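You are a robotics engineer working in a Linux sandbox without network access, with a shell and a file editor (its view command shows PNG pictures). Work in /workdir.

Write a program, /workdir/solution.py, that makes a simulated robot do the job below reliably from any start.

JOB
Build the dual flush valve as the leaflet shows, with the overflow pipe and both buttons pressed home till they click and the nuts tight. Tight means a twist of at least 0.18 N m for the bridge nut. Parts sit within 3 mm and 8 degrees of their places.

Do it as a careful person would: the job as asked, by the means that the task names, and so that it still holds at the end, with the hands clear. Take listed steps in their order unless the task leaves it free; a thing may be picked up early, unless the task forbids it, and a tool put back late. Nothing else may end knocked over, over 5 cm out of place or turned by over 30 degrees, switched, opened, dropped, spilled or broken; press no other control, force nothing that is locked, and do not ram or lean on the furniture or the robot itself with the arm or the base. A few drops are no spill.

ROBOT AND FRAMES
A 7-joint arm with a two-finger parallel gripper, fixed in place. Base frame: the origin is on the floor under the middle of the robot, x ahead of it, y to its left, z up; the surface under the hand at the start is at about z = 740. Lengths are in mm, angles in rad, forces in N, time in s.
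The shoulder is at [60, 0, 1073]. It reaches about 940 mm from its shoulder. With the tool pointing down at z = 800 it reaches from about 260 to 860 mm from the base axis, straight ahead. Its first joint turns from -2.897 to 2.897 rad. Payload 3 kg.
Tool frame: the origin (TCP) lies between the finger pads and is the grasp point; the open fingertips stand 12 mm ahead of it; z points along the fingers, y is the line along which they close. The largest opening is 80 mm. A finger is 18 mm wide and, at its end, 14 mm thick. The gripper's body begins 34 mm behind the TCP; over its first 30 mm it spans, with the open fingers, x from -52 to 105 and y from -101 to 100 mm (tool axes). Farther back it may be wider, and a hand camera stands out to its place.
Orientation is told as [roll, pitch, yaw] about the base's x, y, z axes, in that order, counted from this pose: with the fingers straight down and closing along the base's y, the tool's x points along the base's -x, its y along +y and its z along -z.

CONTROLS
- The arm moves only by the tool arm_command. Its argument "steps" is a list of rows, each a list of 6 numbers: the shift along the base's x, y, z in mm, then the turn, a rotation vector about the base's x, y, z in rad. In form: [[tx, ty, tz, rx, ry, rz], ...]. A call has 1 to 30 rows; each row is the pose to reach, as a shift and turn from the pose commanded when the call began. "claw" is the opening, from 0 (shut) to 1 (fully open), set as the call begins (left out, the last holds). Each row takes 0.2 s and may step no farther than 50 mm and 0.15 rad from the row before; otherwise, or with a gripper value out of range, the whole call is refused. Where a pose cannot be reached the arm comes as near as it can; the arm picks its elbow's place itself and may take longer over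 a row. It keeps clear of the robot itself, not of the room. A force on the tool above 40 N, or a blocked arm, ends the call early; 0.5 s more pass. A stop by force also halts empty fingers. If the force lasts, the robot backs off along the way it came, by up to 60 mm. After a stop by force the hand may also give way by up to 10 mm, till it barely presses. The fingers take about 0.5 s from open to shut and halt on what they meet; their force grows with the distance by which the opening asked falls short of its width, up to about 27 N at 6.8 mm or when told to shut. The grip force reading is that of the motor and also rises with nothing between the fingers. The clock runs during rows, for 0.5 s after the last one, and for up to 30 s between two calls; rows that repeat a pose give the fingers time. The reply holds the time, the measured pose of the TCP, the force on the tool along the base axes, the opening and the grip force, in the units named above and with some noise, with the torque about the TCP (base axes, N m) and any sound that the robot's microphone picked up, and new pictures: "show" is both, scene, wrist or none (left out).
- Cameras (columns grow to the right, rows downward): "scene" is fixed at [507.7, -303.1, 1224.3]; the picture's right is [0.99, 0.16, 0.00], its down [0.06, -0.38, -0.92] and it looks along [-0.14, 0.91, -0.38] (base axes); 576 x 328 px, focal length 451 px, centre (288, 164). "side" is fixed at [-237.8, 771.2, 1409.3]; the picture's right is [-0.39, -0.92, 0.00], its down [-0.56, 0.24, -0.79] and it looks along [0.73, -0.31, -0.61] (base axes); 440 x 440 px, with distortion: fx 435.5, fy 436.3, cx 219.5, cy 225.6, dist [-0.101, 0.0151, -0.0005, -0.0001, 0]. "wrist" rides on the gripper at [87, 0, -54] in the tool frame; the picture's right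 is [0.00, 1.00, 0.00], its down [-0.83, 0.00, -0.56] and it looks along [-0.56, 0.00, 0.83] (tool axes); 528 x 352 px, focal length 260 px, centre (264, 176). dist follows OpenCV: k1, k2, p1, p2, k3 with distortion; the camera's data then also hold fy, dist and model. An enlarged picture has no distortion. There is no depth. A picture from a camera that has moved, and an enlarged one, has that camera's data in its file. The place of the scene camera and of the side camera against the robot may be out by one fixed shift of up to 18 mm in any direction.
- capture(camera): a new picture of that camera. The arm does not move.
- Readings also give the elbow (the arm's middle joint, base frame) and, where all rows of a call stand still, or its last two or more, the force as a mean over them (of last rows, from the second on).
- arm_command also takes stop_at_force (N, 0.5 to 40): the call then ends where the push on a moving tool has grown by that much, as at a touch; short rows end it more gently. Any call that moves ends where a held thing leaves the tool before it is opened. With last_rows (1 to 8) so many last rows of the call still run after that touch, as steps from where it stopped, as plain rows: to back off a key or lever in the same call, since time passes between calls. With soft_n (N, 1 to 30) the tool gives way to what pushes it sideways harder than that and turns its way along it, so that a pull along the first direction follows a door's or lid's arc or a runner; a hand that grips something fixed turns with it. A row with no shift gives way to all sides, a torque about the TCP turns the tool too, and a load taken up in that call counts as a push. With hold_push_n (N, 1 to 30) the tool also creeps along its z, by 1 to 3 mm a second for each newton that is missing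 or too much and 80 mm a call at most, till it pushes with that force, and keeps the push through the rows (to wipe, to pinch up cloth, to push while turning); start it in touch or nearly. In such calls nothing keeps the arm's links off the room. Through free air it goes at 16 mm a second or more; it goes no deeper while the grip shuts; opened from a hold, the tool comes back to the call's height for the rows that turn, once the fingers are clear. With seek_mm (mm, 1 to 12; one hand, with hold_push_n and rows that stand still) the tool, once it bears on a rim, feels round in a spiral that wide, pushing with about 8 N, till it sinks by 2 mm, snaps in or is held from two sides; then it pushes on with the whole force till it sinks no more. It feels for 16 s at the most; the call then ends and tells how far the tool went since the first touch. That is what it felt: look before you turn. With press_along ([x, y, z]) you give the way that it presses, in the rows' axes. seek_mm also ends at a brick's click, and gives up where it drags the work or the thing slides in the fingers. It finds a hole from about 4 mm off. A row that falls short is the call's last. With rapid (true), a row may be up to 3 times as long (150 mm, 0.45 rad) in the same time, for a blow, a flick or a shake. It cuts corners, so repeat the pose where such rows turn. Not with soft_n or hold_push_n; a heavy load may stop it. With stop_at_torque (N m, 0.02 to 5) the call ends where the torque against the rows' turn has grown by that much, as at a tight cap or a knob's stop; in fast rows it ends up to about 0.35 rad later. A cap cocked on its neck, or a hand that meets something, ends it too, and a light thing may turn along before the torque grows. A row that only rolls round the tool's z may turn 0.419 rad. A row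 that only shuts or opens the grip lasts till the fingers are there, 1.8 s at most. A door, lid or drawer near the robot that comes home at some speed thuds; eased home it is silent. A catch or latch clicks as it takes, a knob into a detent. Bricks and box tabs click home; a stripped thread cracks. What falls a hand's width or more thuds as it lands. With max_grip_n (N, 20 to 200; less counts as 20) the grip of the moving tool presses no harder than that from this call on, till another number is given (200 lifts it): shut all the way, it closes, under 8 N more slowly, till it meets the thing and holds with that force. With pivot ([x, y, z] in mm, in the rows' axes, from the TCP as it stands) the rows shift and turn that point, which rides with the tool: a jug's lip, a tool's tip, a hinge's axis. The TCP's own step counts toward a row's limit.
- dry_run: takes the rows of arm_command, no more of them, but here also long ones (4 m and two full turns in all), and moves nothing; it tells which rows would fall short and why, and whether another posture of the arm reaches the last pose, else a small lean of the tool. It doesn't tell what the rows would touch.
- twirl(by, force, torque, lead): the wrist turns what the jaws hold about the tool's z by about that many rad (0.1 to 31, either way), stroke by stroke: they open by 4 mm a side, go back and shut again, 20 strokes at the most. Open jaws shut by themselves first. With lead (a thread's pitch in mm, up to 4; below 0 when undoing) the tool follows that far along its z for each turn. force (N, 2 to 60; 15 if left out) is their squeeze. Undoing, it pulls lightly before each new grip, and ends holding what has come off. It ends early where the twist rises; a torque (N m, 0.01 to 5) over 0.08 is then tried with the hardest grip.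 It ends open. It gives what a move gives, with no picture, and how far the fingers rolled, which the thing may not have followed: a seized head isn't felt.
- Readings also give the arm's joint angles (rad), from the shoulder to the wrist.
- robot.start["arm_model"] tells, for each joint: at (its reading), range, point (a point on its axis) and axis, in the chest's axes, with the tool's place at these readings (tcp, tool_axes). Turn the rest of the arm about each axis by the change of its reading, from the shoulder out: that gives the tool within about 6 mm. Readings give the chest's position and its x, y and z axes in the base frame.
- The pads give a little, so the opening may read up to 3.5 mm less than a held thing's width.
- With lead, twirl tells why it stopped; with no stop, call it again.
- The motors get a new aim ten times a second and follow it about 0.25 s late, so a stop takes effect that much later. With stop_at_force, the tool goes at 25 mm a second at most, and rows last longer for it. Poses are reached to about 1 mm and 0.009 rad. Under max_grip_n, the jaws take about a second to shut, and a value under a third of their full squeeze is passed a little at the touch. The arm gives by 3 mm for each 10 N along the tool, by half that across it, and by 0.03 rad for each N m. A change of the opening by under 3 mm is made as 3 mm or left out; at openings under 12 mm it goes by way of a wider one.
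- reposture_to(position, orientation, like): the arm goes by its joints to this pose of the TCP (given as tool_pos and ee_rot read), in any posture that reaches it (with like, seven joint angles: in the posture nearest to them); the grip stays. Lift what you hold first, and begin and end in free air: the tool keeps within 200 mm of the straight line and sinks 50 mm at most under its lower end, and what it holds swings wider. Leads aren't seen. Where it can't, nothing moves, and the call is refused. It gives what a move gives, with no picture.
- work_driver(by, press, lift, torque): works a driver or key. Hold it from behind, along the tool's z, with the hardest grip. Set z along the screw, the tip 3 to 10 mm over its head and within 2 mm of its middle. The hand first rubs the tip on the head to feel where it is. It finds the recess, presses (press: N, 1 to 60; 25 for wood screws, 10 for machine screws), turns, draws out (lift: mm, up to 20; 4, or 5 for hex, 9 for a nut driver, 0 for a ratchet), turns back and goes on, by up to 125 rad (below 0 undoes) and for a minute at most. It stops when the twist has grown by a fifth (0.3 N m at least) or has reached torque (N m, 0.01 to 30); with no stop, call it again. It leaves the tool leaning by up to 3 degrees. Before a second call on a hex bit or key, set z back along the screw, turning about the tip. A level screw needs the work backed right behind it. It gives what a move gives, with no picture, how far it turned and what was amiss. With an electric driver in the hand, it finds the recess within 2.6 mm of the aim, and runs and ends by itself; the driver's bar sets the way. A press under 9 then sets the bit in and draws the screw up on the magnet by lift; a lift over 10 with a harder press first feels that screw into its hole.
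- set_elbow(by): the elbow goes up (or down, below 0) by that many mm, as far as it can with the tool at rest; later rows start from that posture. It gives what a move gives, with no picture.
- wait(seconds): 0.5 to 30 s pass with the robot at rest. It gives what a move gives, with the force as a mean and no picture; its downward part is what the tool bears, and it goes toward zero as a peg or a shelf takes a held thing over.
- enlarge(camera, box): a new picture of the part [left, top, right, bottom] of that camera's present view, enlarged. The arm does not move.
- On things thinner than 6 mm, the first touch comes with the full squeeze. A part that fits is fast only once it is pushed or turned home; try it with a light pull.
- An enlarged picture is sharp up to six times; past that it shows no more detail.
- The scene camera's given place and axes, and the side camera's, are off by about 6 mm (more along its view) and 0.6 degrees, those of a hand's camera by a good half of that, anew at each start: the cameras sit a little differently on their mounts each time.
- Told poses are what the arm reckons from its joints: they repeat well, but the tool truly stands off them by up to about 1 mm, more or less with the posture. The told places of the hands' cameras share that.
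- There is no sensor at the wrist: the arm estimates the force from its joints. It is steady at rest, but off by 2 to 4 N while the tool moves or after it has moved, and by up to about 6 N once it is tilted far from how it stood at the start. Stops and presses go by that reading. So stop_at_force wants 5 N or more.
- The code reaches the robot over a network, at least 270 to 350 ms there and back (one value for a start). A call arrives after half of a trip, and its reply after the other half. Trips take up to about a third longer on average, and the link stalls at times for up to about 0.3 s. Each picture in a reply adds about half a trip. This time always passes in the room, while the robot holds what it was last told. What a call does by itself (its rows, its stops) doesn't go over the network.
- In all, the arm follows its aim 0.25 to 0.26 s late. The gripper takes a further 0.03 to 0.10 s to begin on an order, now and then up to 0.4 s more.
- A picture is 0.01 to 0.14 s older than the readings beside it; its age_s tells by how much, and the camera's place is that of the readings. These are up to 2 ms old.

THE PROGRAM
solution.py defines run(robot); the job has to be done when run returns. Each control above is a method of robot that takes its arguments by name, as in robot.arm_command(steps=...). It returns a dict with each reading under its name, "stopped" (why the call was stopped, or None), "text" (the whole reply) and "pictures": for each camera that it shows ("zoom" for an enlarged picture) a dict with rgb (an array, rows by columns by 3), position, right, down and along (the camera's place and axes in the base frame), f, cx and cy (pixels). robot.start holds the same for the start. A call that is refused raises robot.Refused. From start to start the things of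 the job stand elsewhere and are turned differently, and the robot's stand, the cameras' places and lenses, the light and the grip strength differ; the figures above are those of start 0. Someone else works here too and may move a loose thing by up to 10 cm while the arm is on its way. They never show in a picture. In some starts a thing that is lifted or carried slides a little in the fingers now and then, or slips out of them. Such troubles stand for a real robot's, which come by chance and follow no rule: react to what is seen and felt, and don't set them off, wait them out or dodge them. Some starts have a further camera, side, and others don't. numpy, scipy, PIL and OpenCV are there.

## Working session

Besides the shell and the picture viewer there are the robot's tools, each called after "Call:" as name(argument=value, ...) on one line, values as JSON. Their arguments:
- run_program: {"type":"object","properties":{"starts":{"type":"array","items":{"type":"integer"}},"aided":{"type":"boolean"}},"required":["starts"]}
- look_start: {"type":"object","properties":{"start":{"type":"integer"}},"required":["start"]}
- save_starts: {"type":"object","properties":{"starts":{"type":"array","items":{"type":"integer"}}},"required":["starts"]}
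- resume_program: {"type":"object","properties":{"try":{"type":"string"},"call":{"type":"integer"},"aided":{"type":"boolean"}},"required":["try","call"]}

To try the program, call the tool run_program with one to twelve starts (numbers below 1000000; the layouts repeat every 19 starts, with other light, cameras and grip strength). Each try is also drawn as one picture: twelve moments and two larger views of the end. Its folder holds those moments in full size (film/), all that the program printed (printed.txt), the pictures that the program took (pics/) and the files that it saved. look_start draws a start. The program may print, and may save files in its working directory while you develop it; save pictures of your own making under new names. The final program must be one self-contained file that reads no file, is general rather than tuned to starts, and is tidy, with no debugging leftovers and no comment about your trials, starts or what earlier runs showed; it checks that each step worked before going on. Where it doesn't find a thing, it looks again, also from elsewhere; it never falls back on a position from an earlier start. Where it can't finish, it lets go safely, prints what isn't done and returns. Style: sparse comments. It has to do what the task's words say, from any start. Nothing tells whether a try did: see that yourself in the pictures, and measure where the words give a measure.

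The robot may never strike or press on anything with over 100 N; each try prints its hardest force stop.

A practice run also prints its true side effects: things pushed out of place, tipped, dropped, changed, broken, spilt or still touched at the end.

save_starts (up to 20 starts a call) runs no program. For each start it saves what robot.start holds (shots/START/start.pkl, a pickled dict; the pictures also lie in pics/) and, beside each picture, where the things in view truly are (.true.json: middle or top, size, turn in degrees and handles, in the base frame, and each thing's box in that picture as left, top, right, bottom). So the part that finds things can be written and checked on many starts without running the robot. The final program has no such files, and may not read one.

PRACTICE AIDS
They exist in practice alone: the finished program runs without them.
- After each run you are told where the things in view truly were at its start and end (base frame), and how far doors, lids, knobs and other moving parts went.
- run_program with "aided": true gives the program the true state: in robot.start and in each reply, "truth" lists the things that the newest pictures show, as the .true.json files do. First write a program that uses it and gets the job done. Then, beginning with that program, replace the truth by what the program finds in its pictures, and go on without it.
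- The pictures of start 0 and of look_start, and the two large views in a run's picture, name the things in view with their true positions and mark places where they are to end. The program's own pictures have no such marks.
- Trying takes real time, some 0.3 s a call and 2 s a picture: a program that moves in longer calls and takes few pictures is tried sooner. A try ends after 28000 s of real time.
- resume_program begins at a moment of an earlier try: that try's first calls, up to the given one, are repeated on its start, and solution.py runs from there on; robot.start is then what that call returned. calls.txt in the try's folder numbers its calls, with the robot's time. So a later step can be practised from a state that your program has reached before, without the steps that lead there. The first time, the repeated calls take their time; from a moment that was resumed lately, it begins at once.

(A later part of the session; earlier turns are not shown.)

```bash
cd /workdir/dev; cat p6_job.py
```

```text
# ---------------------------------------------------------------- the job

TABLE_HEIGHT = 740.0
# Round the stand, for calibration: yaw and lean in degrees, distance.
ORBIT = (-60, 0, 300), (-15, 15, 330), (30, -10, 260), (75, 0, 340), (120, 15, 280), (165, 20, 270)
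# Over the board, for the survey: the camera's place, yaw and lean in degrees.
STATIONS = ([(vec(x, -220, 330), 90, -10) for x in (-220, 0, 220)]
            + [(vec(x, 100, 390), 260, 20) for x in (200, 0, -200)])
SEARCH_ORDER = "green", "blue", "gold", "black", "grey", "white", "chrome"


class Trouble(Exception):
    pass


class Scene:
    """Where things are, and the looking that finds it out."""

    def __init__(self, arm):
        self.arm, self.parts = arm, kit()
        VALVE.pose = ORIGIN
        self.fixed = [VALVE, Body(Shape(BLOCK), ORIGIN)]
        self.fixed_points, self.surveys = None, 0
        self.parts[0].pose = SEAL_REST

    def bodies(self, *without):
        return self.fixed + [part.body for part in self.parts if (part.fitted or part.pose) and part not in without]

    def fitted(self, *without):
        return [part.body for part in self.parts if part.fitted and part not in without]

    def room(self, *without, seated=()):
        parts = [body.points for body in self.bodies(*without, *seated)[len(self.fixed):]]
        parts += [part.place.out(part.shape.points) for part in seated]
        return Room(self.arm.shoulder, self.fixed_points, VALVE.pose.out(STAND_SKIN), *parts)

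    def travel(self, goal, carried=None, held=None):
        """Goes to the goal, feeling its way wherever something is near or may have been moved to."""
        arm, room = self.arm, self.room(carried)
        load = Body(carried.shape, held) if carried else None
        way = room.route(arm.aim, goal, arm.width, load)
        if way is None:
            raise Trouble("there is no free way")

        def tight(pose):
            return pose.p[2] < ABOVE_PARTS or room.gap(pose, arm.width, load) < 10 or room.arm_gap(pose) < 10

        for corner in way:
            if norm(corner.p - arm.aim.p) + 100 * norm(corner.R - arm.aim.R) < 0.5:
                continue
            for slow, (*_, end) in groupby(course(arm.aim, corner, arm.shoulder, 5, 0.03), tight):
                if arm.creep(end) if slow else arm.move(end):
                    raise Trouble(f"the arm stopped on its way: {arm.reply['stopped']}")

    def find_jig(self):
        arm = self.arm
        ahead = bearing(arm.tool.p - arm.shoulder)
        for swivel, yaw in product(vec(0, -35, 35) * DEG, vec(0, -50, 50, -100, 100) * DEG):
            spot = level(arm.shoulder) + 460 * heading(ahead + swivel) + (TABLE_HEIGHT + 390) * Z
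            arm.move(Pose(spot, hand_attitude(ahead + swivel + yaw)))
            score, jig = find_stand(arm.look(), TABLE_HEIGHT - TABLE_TOP)
            if score > 0.35:
                arm.mount[:] = 0
                views = self.orbit(jig.out(85 * Z))
                jig, score = calibrate(views, jig, arm.mount) if len(views) > 2 else (None, 0)
                if score > LIKELY:
                    arm.work_in(jig)
                    self.fixed_points = np.vstack([FIXTURE, KEEP_OUT])
                    return
        raise Trouble("the valve stand is nowhere to be seen")

    def orbit(self, point):
        arm, views = self.arm, []
        out = bearing(point - arm.shoulder)
        for yaw, lean, distance in ORBIT:
            for more in range(0, 31, 10):
                R = hand_attitude(out + yaw * DEG, (lean + more) * DEG, out)
                pose = facing(point, R, distance)
                pose = facing(point, R, distance + 1.3 * max(0, point[2] + 125 - pose.p[2]))
                if strain(pose, arm.shoulder) < EASY:
                    arm.move(pose)
                    views.append(arm.look(point, 80))
                    break
        return views

    def overview(self):
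        arm, views = self.arm, []
        aside = (0, 1, -1)[self.surveys % 3]
        self.surveys += 1
        for spot, yaw, lean in STATIONS:
            spot, yaw = spot + 60 * aside * X, yaw + 15 * aside
            out = bearing(spot - arm.shoulder)
            R = hand_attitude(min(yaw * DEG, out + 185 * DEG), lean * DEG, out)
            poses = [Pose(spot - R @ LENS + shift * heading(out), R) for shift in sorted(range(-150, 151, 15), key=abs)]
            self.travel(next((pose for pose in poses if strain(pose, arm.shoulder) < EASY), poses[0]))
            arm.straighten()
            views.append(arm.panorama())
            views[-1].white = board_tone(views[-1])
        arm.white = np.median([view.white for view in views], 0) * [1, 1, np.nan]
        return views

    def survey(self):
        """Looks the whole board over and finds every loose part that isn't where it was."""
        views = self.overview()
        if len(self.fixed) < 3:
            leaflet = find_leaflet(views)
            self.fixed.append(Body(LEAFLET, leaflet))
            self.fixed_points = np.vstack([FIXTURE, KEEP_OUT[~bare_table(views, KEEP_OUT)], leaflet.out(LEAFLET_SKIN)])
        else:
            self.track_stand(views, self.fitted(), True)
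        loose = [part for part in self.parts if not part.fitted]
        for part in loose:
            if part.pose is not None and settle(views, part, part.body, self.screens(part, views))[0] < LIKELY:
                self.look_again(part)
        loose.sort(key=lambda part: (SEARCH_ORDER.index(part.colour), -part.shape.reach))
        doubtful = []
        for tilts, part in product([(0,), (35, 90)], loose):
            if part.pose is None:
                doubtful += self.search(part, views, tilts)
        for _, part, body in sorted(doubtful, key=lambda find: -find[0]):
            if part.pose is None and not overlaps(body, self.bodies()):
                part.pose = body.pose

    def screens(self, part, views):
        return near(self.bodies(part), part.body.centre, views, part.shape.reach)

    def search(self, part, views, tilts):
        """Sets the part's pose if it shows beyond doubt; else returns the doubtful finds."""
        known, doubtful = self.bodies(), []
        for _, seed in candidates(views, part, tilts, known):
            score, body = identify(views, part, seed, known)
            if score < 0.2:
                continue
            if score < 0.65 or body.pose.axis[2] < 0.9999 or not on_level(body):
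                score, body = identify(self.close_ups(body, part), part, body, known)
            merit = score / enough_for(part)
            if merit > 1.4 and not overlaps(body, known):
                part.pose = body.pose
                return []
            if merit > 1:
                doubtful.append((merit, part, body))
        return doubtful

    def vantages(self, body, part, count):
        """Poses from which the body shows well, from different sides."""
        shoulder, room, centre = self.arm.shoulder, self.room(), body.centre
        out = bearing(centre - shoulder)
        options = []
        for yaw in np.arange(-105, 176, 35) * DEG:
            poses = [facing(centre, hand_attitude(out + yaw, lean * DEG, out), distance)
                     for distance in (240, 300, 380) for lean in (0, 12, -12, 24)]
            costs = [strain(pose, shoulder) + 0.8 * k for k, pose in enumerate(poses)]
            for k in np.argsort(costs):
                pose = poses[k]
                if costs[k] < EASY and room.gap(pose, 80, most=25) >= 25 and room.arm_gap(pose) > 10:
                    eye = pose.out(LENS)
                    P = body.edges(eye)[0][::3]
                    hidden = np.any([b.hides(P, eye) for b in self.bodies(part)], 0).mean()
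                    options.append((costs[k] + 60 * hidden, yaw, pose))
                    break
        chosen = []
        while options and len(chosen) < count:
            _, yaw, pose = min(options, key=lambda option: option[0])
            chosen.append(pose)
            options = [option for option in options if abs(option[1] - yaw) > 50 * DEG]
        return chosen

    def close_ups(self, body, part, count=2):
        views = []
        for pose in self.vantages(body, part, count):
            self.travel(pose)
            views.append(self.arm.look(body.centre, body.shape.reach + 22))
        return views or [self.arm.look()]

    def look_again(self, part):
        for count in 2, 4:
            views = self.close_ups(part.body, part, count)
            score, body = settle(views, part, part.body, self.screens(part, views))
            if score < 0.7 or body.pose.axis[2] < 0.9999:
                score, body = max((score, body), identify(views, part, part.body, self.bodies(part)),
                                  key=lambda fit: fit[0])
            if not 0.7 < score / enough_for(part) < 1.2:
                break
        part.pose = body.pose if score > 0.95 * enough_for(part) else None

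    def locate(self, part):
        """Brings the part's pose up to date, looking everywhere if it has gone."""
        for last in False, False, True:
            if part.pose is not None:
                self.look_again(part)
            if part.pose is not None or last:
                return
            self.survey()

    def grasp_for(self, part):
        """The best grasp of the part where it is, or None. Either end of the pipe or seal may be its top."""
        poses = [part.pose] + [end_for_end(part.body).pose] * (part.shape in (PIPE, SEAL))
        options = [(plan(self.room(part), part, pose), pose) for pose in poses if pose.axis[2] > -0.5 or len(poses) < 2]
        grasp, part.pose = min(options, key=lambda option: option[0].cost if option[0] else np.inf)
        return grasp

    def track_stand(self, views, screens, wide):
        """Brings the stand's pose up to date; wide lets it have moved far."""
        stand, shifts = Body(STAND, VALVE.pose), grid(16, 2)
        views = [view for view in views if agreement(view, stand, screens)[1] > 0.08]
        if not views:
            return
        best = 0.0, stand
        for yaw in np.arange(-15, 16, 3) * DEG if wide else ():
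            guess = Body(STAND, VALVE.pose.turned(Z * yaw, VALVE.pose.p))
            scores = sum(edge_scores(view, guess, shifts, 2, screens) for view in views)
            if scores.max() > best[0]:
                best = scores.max(), Body(STAND, guess.pose.moved(shifts[scores.argmax()]))
        fits = [refine(views, guess, play((1, 1, 0.05), yaw=0.01), (3, 2, 1.2, 0.7), screens)
                for guess in (stand, best[1])[:1 + wide]]
        shares = [np.mean([agreement(view, fit, screens)[0] for view in views]) for fit in fits]
        if max(shares) < 0.3:
            raise Trouble("the stand doesn't show where it was")
        pose = fits[np.argmax(shares)].pose
        VALVE.pose = Pose(level(pose.p), pose.R)

    def find_on_stand(self, part):
        """The part as it is seen on its guide, or None."""
        arm, whole, close = self.arm, [], []
        for pose in self.vantages(part.body, part, 4):
            self.travel(pose)
            whole.append(arm.look(VALVE.centre, 105))
            close.append(arm.look(part.body.centre, part.shape.reach + 22))
            if len(whole) > 1:
                self.track_stand(whole, self.fitted(), True)
                score, body = on_guide(whole + close, part, self.screens(part, close))
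                if score > (SURE if len(whole) < 4 else LIKELY):
                    return body
        return None


def on_guide(views, part, screens):
    """The part's likeliest pose along its guide, with the belief in it."""
    lifts = np.arange(-1, part.tip + 3 - part.seat.p[2], 0.5)
    seated, shifts = Body(part.shape, part.place), np.outer(lifts, Z)
    scores = sum(edge_scores(view, seated, shifts, 1) * colour_scores(view, seated, part.colour, shifts)
                 for view in views)
    guesses = [part.body.pose]
    for _ in range(3):
        guesses.append(part.place.moved(shifts[scores.argmax()]))
        scores[abs(lifts - lifts[scores.argmax()]) < 3] = 0
    fits = [refine(views, Body(part.shape, pose), play((0.4, 0.4, 1.5), 0.01, 0.003), screens=screens)
            for pose in guesses]
    fits.append(refine(views, Body(part.shape, part.place.moved(shifts[-10])), play((2, 2, 3), 0.2, 0.003),
                       (4, 3, 2, 1.2, 0.7), screens))
    return max(((belief(views, part, fit, screens), fit) for fit in fits), key=lambda option: option[0])


def bare_table(views, P):
    """Under which of the points some view shows the table and nothing on it."""
    bare = np.zeros(len(P), bool)
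    patches = level(P)[:, None] + TABLE_TOP * Z + grid(24, 12)
    for view in views:
        hits = gather(view.cache["paper"], 1, view.pixel(patches.reshape(-1, 3)), np.zeros((1, 2)))
        bare |= hits.reshape(len(P), -1).mean(1) > 0.9
    return bare
```

```bash
cd /workdir/dev; cat p7_work.py
```

```text
TIGHT, TIGHT_ENOUGH = 0.27, 0.21
SEATED = 3.0


@dataclass
class Load:
    """What the hand holds, how it was taken, and its pose in the tool's frame."""

    part: Part
    grasp: Grasp
    held: Pose

    def raised(self, tool, z):
        """The tool's pose with the part's foot at that height."""
        return tool.moved(Z * (z - (tool * self.held).p[2]))

    def lined_up(self, tool, place):
        """The tool's pose, changed as little as may be, that holds the part straight over the place."""
        pose = tool * self.held
        fault = swing(pose.axis, Z)
        if not self.part.shape.round:
            fault += Z * np.arctan(np.tan(bearing(place.R[:, 0]) - bearing(pose.R[:, 0])))
        return tool.turned(fault, pose.p).moved(level(place.p - pose.p))


def in_hand(view, tool, body):
    """The held body as the view shows it, and the agreement. Between the pads it may sag and swing."""
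    y = tool.R[:, 1]
    sag = unit((Z @ y) * y - Z)
    shifts = [np.r_[d, 0, 0, 0] for d in (1.5 * sag, 0.7 * y)]
    turns = [np.r_[np.cross(w, body.centre - tool.p), w] for w in (0.02 * y, 0.01 * np.cross(y, sag))]
    best = -1.0, body
    for pitch, drop in product((0, 0.1, -0.1, 0.2, -0.2), (0, 3, 6, -3, 9)):
        guess = Body(body.shape, body.pose.turned(y * pitch, tool.p).moved(sag * drop))
        fit = refine([view], guess, np.array(shifts + turns), (2, 1.2, 0.7, 0.4, 0.3))
        share = agreement(view, fit)[0] - 0.1 * bool(pitch or drop)
        best = max(best, (share, fit), key=lambda option: option[0])
        if best[0] > SURE and drop == 9:
            break
    return best


class Fitter:
    def __init__(self, robot):
        self.arm = Arm(robot)
        self.scene = Scene(self.arm)
        self.load, self.setbacks = None, 0

    def build(self):
        self.scene.find_jig()
        self.scene.survey()
        for part in self.scene.parts:
            if part.shape is PIPE:
                self.look_ahead()
            self.fit(part)

    def look_ahead(self):
        """Moves awkward parts into the open before the valve grows in their way."""
        scene = self.scene
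        for k, part in enumerate(scene.parts):
            if part.fitted or part.pose is None:
                continue
            later = plan(scene.room(part, seated=scene.parts[:k]), part, part.pose)
            now = None if later and later.direct else scene.grasp_for(part)
            if now and (later is None or now.cost < later.cost - 5):
                self.attempt(self.move_aside, part)

    def fit(self, part):
        for _ in range(24):
            self.attempt(self.secure if part.fitted else self.bring, part)
            if part.done:
                self.setbacks = 0
                return
        raise Trouble(f"the {part.name} won't go home")

    def attempt(self, step, part):
        try:
            step(part)
        except Trouble as trouble:
            self.setbacks += 1
            if self.setbacks > 8:
                raise
            print(f"Setback: {trouble}.")
            self.attempt(self.recover, part)

    def recover(self, part):
        self.let_go()
        if not part.fitted:
            self.scene.survey()

    def bring(self, part):
        """Takes the part to its place, or else to where it can be taken better."""
        scene = self.scene
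        scene.locate(part)
        if part.pose is None:
            # The stand is the one place left to look.
            part.fitted = True
            raise Trouble(f"the {part.name} is nowhere to be seen")
        grasp = scene.grasp_for(part)
        if grasp is None:
            return self.nudge(part) or self.make_room(part)
        self.take(part, grasp)
        tool = fitting(scene.room(part), part, self.load.held) if grasp.direct else None
        self.set_down() if tool is None else self.put_on(tool)

    def nudge(self, part):
        """Pushes or drags the part toward the open with the shut fingertips; returns whether there was a way to."""
        arm, room, body = self.arm, self.scene.room(part), part.body
        flat = abs(body.pose.axis[2]) > 0.98 and part.shape.hi[2] < 30
        on_edge = abs(body.pose.axis[2]) < 0.3 and part.shape is BRIDGE
        strokes = [(*best_stroke(room, body, drag), drag) for drag in {on_edge, on_edge or flat}]
        cost, poses, drag = min(strokes, key=lambda stroke: stroke[0])
        if cost >= RULED_OUT:
            return False
        start, back = poses[0], -STANDOFF * poses[0].axis
        arm.grip(0)
        self.scene.travel(start.moved(back))
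        if not arm.creep(start.moved(2 * drag * Z), 8, stride=3):
            if drag:
                arm.push(start.moved(-6 * Z), 6, stride=1)
            shift = arm.aim.p - start.p
            for pose in poses[1:]:
                if arm.creep(pose.moved(shift), 14 if drag else 8):
                    break
            spot = body.centre + arm.tool.p - start.p
            part.pose = centred(part.shape, resting(part.shape, part.pose.R, spot[None])[0], part.pose.R).pose
        arm.unload()
        arm.creep(arm.aim.moved(back))
        return True

    def make_room(self, part):
        scene = self.scene
        others = [other for other in scene.parts if other.pose is not None and not other.fitted and other is not part
                  and other.body.distance(part.body.points).min() < 110]
        for other in sorted(others, key=lambda other: norm(other.body.centre - part.body.centre))[:3]:
            if plan(scene.room(part, other), part, part.pose) and self.move_aside(other):
                return
        raise Trouble(f"the fingers can't get at the {part.name}")

    def move_aside(self, part):
        """Returns whether the part could be taken."""
        self.scene.locate(part)
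        grasp = part.pose and self.scene.grasp_for(part)
        if grasp is not None:
            self.take(part, grasp)
            self.set_down(aside=True)
        return grasp is not None

    def take(self, part, grasp):
        arm, scene = self.arm, self.scene
        arm.grip(grasp.width)
        scene.travel(grasp.before)
        views = [arm.look(part.body.centre, part.shape.reach + 12)]
        screens = scene.screens(part, views)
        body = refine(views, part.body, play((2, 2, 0.05)), (2, 1.2, 0.7, 0.5), screens)
        if belief(views, part, body, screens) < 0.3:
            raise Trouble(f"the {part.name} isn't where it was")
        grasp.tool = grasp.tool.moved(body.centre - part.body.centre)
        part.pose = body.pose
        arm.creep(grasp.tool, 8, stride=3)
        if norm(arm.tool.p - grasp.tool.p) > 3:
            raise Trouble(f"the fingers met something by the {part.name}")
        arm.grip(0)
        if abs(arm.width - grasp.girth + 1) > 3.5:
            raise Trouble(f"the fingers missed the {part.name}")
        self.load = Load(part, grasp, squared(part, arm.tool.inverse() * part.pose, grasp.girth))
        if arm.creep(arm.aim.moved(30 * Z), 25):
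            raise Trouble(f"the {part.name} didn't come along")
        self.sight_load()

    def holding(self):
        return self.load is not None and abs(self.arm.width - self.load.grasp.girth + 1) < 4

    def sight_load(self):
        arm, load = self.arm, self.load
        body = Body(load.part.shape, arm.tool * load.held)
        share, body = in_hand(arm.look(body.centre, body.shape.reach + 12), arm.tool, body)
        if share < 0.3 or not self.holding():
            raise Trouble(f"the {load.part.name} isn't in the fingers as it was")
        load.held = arm.tool.inverse() * body.pose

    def sight_place(self, part):
        """Where the part has to go, as seen from above it."""
        arm = self.arm
        carried = [Body(part.shape, arm.tool * self.load.held)] if self.load else []
        self.scene.track_stand([arm.look()], self.scene.fitted() + carried, False)
        if part.onto is None:
            return part.place
        view = arm.look(level(part.place.p) + Z * part.tip, 40)
        screens = self.scene.fitted(part.onto) + carried
        seen = refine([view], part.onto.body, play((0.3, 0.3, 0.05), yaw=0.003), (1.5, 1.0, 0.6, 0.4), screens)
        return seen.pose * part.onto.seat.inverse() * part.seat

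    def set_down(self, aside=False):
        load = self.load
        way = setting_down(self.scene.room(load.part), load.part, load.held, load.grasp.girth, aside)
        if way is None:
            raise Trouble(f"there is no place for the {load.part.name}")
        self.put_down(way[0])
        load.part.pose = way[1]

    def put_down(self, tool):
        arm, load = self.arm, self.load
        self.scene.travel(tool.moved(20 * Z), load.part, load.held)
        arm.creep(tool.moved(-1.5 * Z), 6, stride=2)
        arm.unload()
        self.let_go(put_back=False)

    def let_go(self, put_back=True):
        """Opens the hand, after putting back what it still holds, and draws it clear."""
        arm, load = self.arm, self.load
        arm.pause()
        if put_back and load and not load.part.fitted:
            if self.holding():
                with suppress(Trouble):
                    return self.put_down(load.grasp.tool)
            load.part.fitted = norm(level((arm.tool * load.held).p - load.part.place.p)) < 15
        self.load = None
        if arm.shut:
            arm.grip(arm.width + 9)
        arm.creep(arm.aim.moved(40 * Z))

    def put_on(self, tool):
        arm, load = self.arm, self.load
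        part, clicks = load.part, arm.clicks
        for _ in range(3):
            self.scene.travel(load.raised(tool, part.tip + HOVER), part, load.held)
            self.sight_load()
            tool = load.lined_up(tool, self.sight_place(part))
            if self.enter(tool):
                break
        else:
            self.scene.travel(load.raised(tool, part.tip + HOVER), part, load.held)
            raise Trouble(f"the {part.name} doesn't go on")
        part.fitted, part.lift = True, part.proud
        # A short part has led the hand to where it goes in; a tall one has rather leant over.
        goal = arm.aim.moved(Z * min(0, tool.p[2] - arm.aim.p[2]) + level(tool.p - arm.aim.p) * part.grip / 100)
        if part.clicks:
            arm.push(goal.moved(-3 * Z), 27, till_click=True)
        elif part.shape is TUBE:
            arm.push(goal.moved(-2 * Z), 33)
        elif part.shape is not NUT:
            arm.push(goal, MOST_PUSH if part.shape is SEAL else 7)
        part.locked = part.clicks and arm.clicks > clicks
        if part.shape is SEAL:
            part.lift = (arm.tool * load.held).p[2] - part.seat.p[2]
        arm.unload()
        self.let_go()

    def enter(self, tool):
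        """Starts the part on its guide; returns whether it is on."""
        arm, load = self.arm, self.load
        part = load.part
        goal = load.raised(tool, max(part.tip - 12, part.seat.p[2] + part.proud))
        force = 30 if part.shape is SEAL else 7
        arm.reach(load.raised(tool, part.tip + 4))
        if self.holding():
            arm.push(goal, force)
        if self.holding() and arm.tool.p[2] > goal.p[2] + 2.5:
            arm.unload()
            arm.seek(force)
        if not self.holding():
            raise Trouble(f"the {part.name} has left the fingers")
        return arm.tool.p[2] < goal.p[2] + 2.5

    def secure(self, part):
        """Looks at the part on the stand, and does what is still needed."""
        body = self.scene.find_on_stand(part)
        if body is None:
            part.fitted, part.pose = False, None
            raise Trouble(f"the {part.name} isn't on the stand")
        part.lift = body.pose.p[2] - part.seat.p[2]
        started = body.pose.p[2] < part.tip - 3 and angle(body.pose.axis, Z) < 8 * DEG
        needs_lock = part.clicks or part.shape is NUT
        if started and (part.shape is SEAL or part.lift < SEATED and part.locked == needs_lock):
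            part.done = True
            part.lift = 0.0
        elif started and part.shape is NUT:
            self.tighten(part)
        elif started and (part.clicks or part.shape is TUBE):
            self.press(part)
        else:
            part.fitted, part.pose = False, body.pose

    def hover_over(self, part, height, width):
        """Brings the empty hand over the fitted part; returns the tool's pose for that height above its foot."""
        arm, scene = self.arm, self.scene
        tool = from_above(scene.room(part), part.place.p + Z * height, width)
        arm.grip(width)
        scene.travel(tool.moved(Z * (part.lift + 35)))
        return tool.moved(level(self.sight_place(part).p - tool.p) + Z * part.lift)

    def press(self, part):
        """Presses the part home with the shut fingertips."""
        arm, clicks = self.arm, self.arm.clicks
        tool = self.hover_over(part, part.shape.hi[2] + 12, 0)
        arm.reach(tool.moved(5 * Z))
        there = arm.push(tool.moved(-Z * (part.lift + 3)), MOST_PUSH, stride=2, till_click=True)
        part.locked = part.clicks and (arm.clicks > clicks or not there and part.lift < 1.8)
        arm.move(tool.moved(35 * Z))

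    def tighten(self, part):
        arm = self.arm
        tool = self.hover_over(part, part.grip + 2, part.girth + 12)
        arm.reach(tool.moved(16 * Z))
        arm.creep(tool, 8, stride=3)
        if norm(arm.tool.p - tool.p) > 3:
            raise Trouble(f"the fingers met something by the {part.name}")
        if part.locked:
            # It has seized above the bridge: undo it and start it again.
            arm.twirl(-5, TIGHT)
            part.locked = False
        down = part.seat.p[2] + part.grip + 3.5
        stops, misses = 0, 0
        while stops < 2 and misses < 8 and arm.tool.p[2] > down - 5:
            # A weak grip may slip short of the full torque.
            by = 2.5 if stops or misses > 3 else 6 if arm.tool.p[2] < down else 20
            tight = arm.twirl(by, TIGHT if misses < 4 else TIGHT_ENOUGH)
            stops, misses = stops + tight, misses + (not tight)
        part.locked = stops > 0
        arm.creep(arm.aim.moved(40 * Z))


def run(robot):
    fitter = Fitter(robot)
    try:
        fitter.build()
    except (Trouble, robot.Refused) as trouble:
        print(f"Stopped: {trouble}.")
        with suppress(Trouble, robot.Refused):
            fitter.let_go()
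    undone = [part.name for part in fitter.scene.parts if not part.done]
    print(f"Not in place: {', '.join(undone)}." if undone else "The valve is built.")
```

```bash
cd /workdir/dev; cat stress2.py; cat d2.py; cat dbg.py; ls ../runs | tail -10
```

```text
import sys,os,re; sys.path.insert(0,'/workdir/dev')
import dbg, lib
from lib import *
PLAN={402:(2,7,11),403:(3,9,12),404:(0,5,8),405:(1,6,10),406:(4,7,9),407:(5,6,11)}
def run(robot):
    robot=dbg.Spy(robot); dbg.trace(robot)
    m=re.search(r'start(\d+)',os.getcwd()); n=int(m[1]) if m else -1; P=set(PLAN.get(n,())); rng=np.random.default_rng(n)
    lib.print('stress',P,os.getcwd())
    push,enter=Arm.push,Fitter.enter
    def weak(arm,goal,force,**k):
        return push(arm,goal,6 if n in (400,401) and force in (27,33) else force,**k)
    def ent(f,tool):
        k=f.scene.parts.index(f.load.part); arm=f.arm
        if k in P:
            P.remove(k); d=heading(rng.uniform(0,7))*rng.uniform(0,3)
            arm.move(arm.aim.moved(d-Z*rng.uniform(5,17))); arm.move(arm.aim,claw=min(1,(arm.width+6)/80)); arm.grip(arm.width+3); arm.creep(arm.aim.moved(55*Z)); arm.grip(0)
            raise Trouble('STRESS drop of %s over its place, off by %.1f'%(f.load.part.name,norm(d)))
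        return enter(f,tool)
    Arm.push,Fitter.enter=weak,ent
    lib.run(robot)
from dbg import *
import sys
def offline(path, shoulder_base=(60,0,1073)):
    S=pickle.load(open(path,'rb'))
    class A: pass
    a=A(); a.frame=at(0,0,0); a.mount=np.zeros(6); a.shoulder=Pose(*S['frame']).into(shoulder_base); a.work_in=lambda f:None
    sc=Scene(a); restore(sc,S); return sc
if __name__=='__main__':
    sc=offline('/workdir/runs/021_start6/state132.pkl'); show(sc); print(sc.arm.shoulder)
    p=sc.parts[1]; room=sc.room(p)
    import lib
    found=[]
    for e,h in holds(p,p.pose):
        g=judge(room,p,p.pose,e,h,np.inf,np.inf)
        if g and g.cost<RULED_OUT: found.append((g.cost,h,g))
    found.sort(key=lambda f:f[0])
    for c,h,g in found[:25]:
        held=g.tool.inverse()*p.pose
        print(round(c),(h[:3]/DEG).round(),h[3],may_fit(p,held),fitting(room,p,held) is not None)
"""Development wrapper: logs calls and saves overlays."""
import lib, pickle, time, cv2, numpy as np
from lib import *
np.set_printoptions(precision=2, suppress=True, linewidth=200)
class Spy:
    def __init__(s, robot): s.r=robot; s.start=robot.start; s.Refused=robot.Refused; s.n=0; s.loud=False; s.truth={}; s.t=0; s.take(robot.start)
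    def take(s,r):
        s.t=r.get('t',s.t)
        for t in r.get('truth') or []: s.truth[t['name']]=t
    def __getattr__(s,name):
        def call(**kw):
            r=getattr(s.r,name)(**kw); s.n+=1; s.take(r)
            if name not in ('enlarge','capture','dry_run','twirl') or r.get('heard'):
                known=('t','tool_pos','ee_rot','contact_force','ft_torque','width','finger_force','joint angles','elbow','joints allow a turn about the tool\'s z of','chest position','chest axes','stops so far')
                extra=[l for l in r['text'].split('\n') if l.split(':')[0] not in known]
                if s.loud or extra and not all(e.startswith(('mean force','fingers rolled','strokes')) for e in extra) or r.get('stopped'):
                    print('  #%d %s'%(s.n,name),[k for k in kw if k!='steps'],'F',r['contact_force'],'w',r['width'],[e[:200] if 'as much as was asked' not in e else e[:17] for e in extra])
            return r
        return call
def overlay(view,bodies,name):
    im=cv2.resize(view.rgb[...,::-1].copy(),None,fx=1,fy=1)
    for b,col in zip(bodies,[(0,0,255),(0,255,0),(255,0,255),(0,255,255)]*9):
        for u,v in view.outline(b)[1]:
            if 0<=u<im.shape[1]-1 and 0<=v<im.shape[0]-1: im[int(round(v)),int(round(u))]=col
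    cv2.imwrite(name,im)
def state(scene):
    a=scene.arm
    return dict(valve=(VALVE.pose.p,VALVE.pose.R),frame=(a.frame.p,a.frame.R),mount=a.mount.copy(),white=a.white,fixed=scene.fixed_points,leaf=(scene.fixed[2].pose.p,scene.fixed[2].pose.R),parts=[(None if p.pose is None else (p.pose.p,p.pose.R),p.fitted) for p in scene.parts],more=[(p.lift,p.locked,p.done) for p in scene.parts],surveys=scene.surveys)
def restore(scene,S):
    a=scene.arm; a.work_in(Pose(*S['frame'])); a.mount[:]=S['mount']; a.white=S['white']; VALVE.pose=Pose(*S['valve']) if 'valve' in S else ORIGIN; scene.fixed_points=S['fixed']; scene.fixed.append(Body(LEAFLET,Pose(*S['leaf'])))
    for p,(pose,f) in zip(scene.parts,S['parts']): p.pose=pose and Pose(*pose); p.fitted=p.done=f
    for p,m in zip(scene.parts,S.get('more',())): p.lift,p.locked,p.done=m
    scene.surveys=S.get('surveys',1)
def show(scene):
    for p in scene.parts: print('  ',p.name,None if p.pose is None else (p.body.centre.round(1),round(angle(p.pose.axis,Z)/DEG)))

def resume(robot,path):
    """A Fitter in the state saved at path."""
    robot=Spy(robot); r=dict(robot.wait(seconds=0.5)); r['arm_model']={'point':[[60.,0,0]]}; robot.start=r
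    f=Fitter(robot); restore(f.scene,pickle.load(open(path,'rb'))); robot.n+=int(path.split('state')[1][:-4]); return robot,f

def hooks(f):
    arm=f.arm; sc=f.scene; f.kept=[]
    def dbg(tag,view,part,seen,*a):
        print(tag,*[np.array(x) for x in a]); overlay(view,[seen],'%s%d_%d.png'%(tag,sc.parts.index(part),f.robot.n))
    def keep(tag,view,part,body):
        f.kept.append(dict(tag=tag,n=f.robot.n,k=sc.parts.index(part),view={k:v for k,v in view.__dict__.items() if k!='cache'},pose=(body.pose.p,body.pose.R),tool=(arm.tool.p,arm.tool.R),width=arm.width,valve=(VALVE.pose.p,VALVE.pose.R)))
    f.dbg=dbg; f.keep=keep
def thaw(d):
    v=View.__new__(View); v.__dict__.update(d); v.cache={}; return v

def trace(robot):
    """Logs the library's steps to log.txt; keeps views and states."""
    import builtins, os
    out=open('log.txt','w',buffering=1); t0=time.time(); L=dict(views=[],states={},marks=[])
    def log(*a): builtins.print(*a,file=out)
    globals()['print']=log
    def both(*a): builtins.print(*a); log(*a)
    lib.print=both
    def wrap(owner,name,before=None,after=None):
        f=getattr(owner,name)
        def g(*a,**k):
            if before: before(*a,**k)
            r=f(*a,**k)
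            if after: after(r,*a,**k)
            return r
        setattr(owner,name,g)
    def head(tag):
        def h(f,*a,**k):
            log('== %s %s #%d t%.0f real%.0f'%(tag,getattr(a[0],'name','') if a else '',robot.n,robot.t,time.time()-t0))
            sc=getattr(f,'scene',f)
            if len(sc.fixed)>2 and tag in('bring','secure','survey'): pickle.dump(state(sc),open('state%d.pkl'%robot.n,'wb'))
        return h
    for n in 'bring secure press tighten make_room set_down move_aside nudge'.split(): wrap(Fitter,n,head(n))
    wrap(Scene,'survey',head('survey'),lambda r,sc:log('  missing',[p.name for p in sc.parts if not p.fitted and p.pose is None],'tilted',[(p.name,round(angle(p.pose.axis,Z)/DEG)) for p in sc.parts if not p.fitted and p.pose and p.pose.axis[2]<.999]))
    wrap(Scene,'find_jig',None,lambda r,sc:log('jig',sc.arm.frame.p,sc.arm.mount))
    wrap(Scene,'look_again',None,lambda r,sc,p:log('  again',p.name,p.pose and (p.body.centre.round(1),round(angle(p.pose.axis,Z)/DEG))))
    wrap(Fitter,'take',lambda f,p,g:log('  take lean%.0f pitch%.0f cost%.0f w%.0f'%(angle(g.tool.axis,-Z)/DEG,angle(g.tool.axis,-p.pose.axis)/DEG,g.cost,g.width),g.direct))
    wrap(lib,'in_hand',None,lambda r,v,t,b:log('  held %.2f'%r[0],(r[1].pose.p-b.pose.p)@t.R,(r[1].pose.axis-b.pose.axis)@t.R))
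    wrap(Scene,'track_stand',None,lambda r,sc,v,s,w:log('  stand',np.round([agreement(x,Body(STAND,VALVE.pose),s)[0] for x in v],2),VALVE.pose.p[:2],'%.3f'%bearing(VALVE.pose.R[:,0])))
    wrap(lib,'on_guide',None,lambda r,v,p,s:log('  guide %.2f'%r[0],r[1].pose.p-p.place.p,'tilt %.0f'%(angle(r[1].pose.axis,Z)/DEG)))
    wrap(Arm,'push',None,lambda r,a,g,f,**k:log('  push',f,r,a.tool.p-g.p,a.force))
    wrap(lib,'best_stroke',None,lambda r,room,b,d:log('  stroke',d,round(r[0]),r[1] and (r[1][0].p,r[1][-1].p,r[1][0].axis)))
    wrap(Arm,'seek',None,lambda r,a,f:log('  seek',a.tool.p))
    wrap(Arm,'twirl',None,lambda r,a,by,tq:log('  twirl',by,tq,r,a.tool.p,a.reply.get('fingers rolled'),a.reply.get('strokes'),'' if r else a.reply['stopped']))
    wrap(lib,'identify',None,lambda r,v,p,seed,*a:r[0]>.3 and log('    id',p.name,[x.n for x in v] if len(v)<5 else 'pan','%.2f'%r[0],r[1].centre.round(),round(angle(r[1].pose.axis,Z)/DEG)))
    def kept(v,a,pic):
        v.n=robot.n
        d={k:x for k,x in v.__dict__.items() if k not in('cache','rgb','free')}; d.update(n=robot.n,tool=(a.tool.p,a.tool.R),width=a.width,rgb=cv2.imencode('.png',v.rgb)[1],free=cv2.imencode('.png',v.free)[1]); pickle.dump(d,vf); vf.flush()
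    vf=open('views.pkl','wb'); wrap(Arm,'view',None,kept)
def views_of(run):
    out={}
    with open(run+'/views.pkl','rb') as f:
        while True:
            try: d=pickle.load(f)
            except EOFError: return out
            d['rgb']=cv2.imdecode(d['rgb'],-1); d['free']=cv2.imdecode(d['free'],-1); out[d['n']]=thaw(d)
def marked(view,body,screens=(),k=3):
    """Crop with the edge points coloured by support."""
    P,uv,n,w=view.outline(body); limit=max(1.0,.4*view.scale(body.centre)); off,st=view.match(uv,n,int(limit+1.5)); good=np.minimum(2.5*st,1)*(abs(off)<limit)
    g=view.rgb[...,::-1].astype(float); im=cv2.resize((g*140/g.mean()).clip(0,255).astype(np.uint8),None,fx=k,fy=k,interpolation=cv2.INTER_CUBIC)
    for (u,v),q,ww in zip((uv+.5)*k-.5,good,w): cv2.circle(im,(int(round(u)),int(round(v))),1,(0,int(255*q),int(255*(1-q))),-1)
    lo=((uv.min(0)-15)*k).clip(0).astype(int); hi=((uv.max(0)+15)*k).astype(int); return im[lo[1]:hi[1],lo[0]:hi[0]]
def side(ims,name='/workdir/v1.png'):
    h=max(i.shape[0] for i in ims); cv2.imwrite(name,np.hstack([cv2.copyMakeBorder(i,0,h-i.shape[0],0,4,0) for i in ims]))
034_start306
034_start307
035_start400
035_start401
035_start402
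035_start403
035_start404
035_start405
035_start406
035_start407
```

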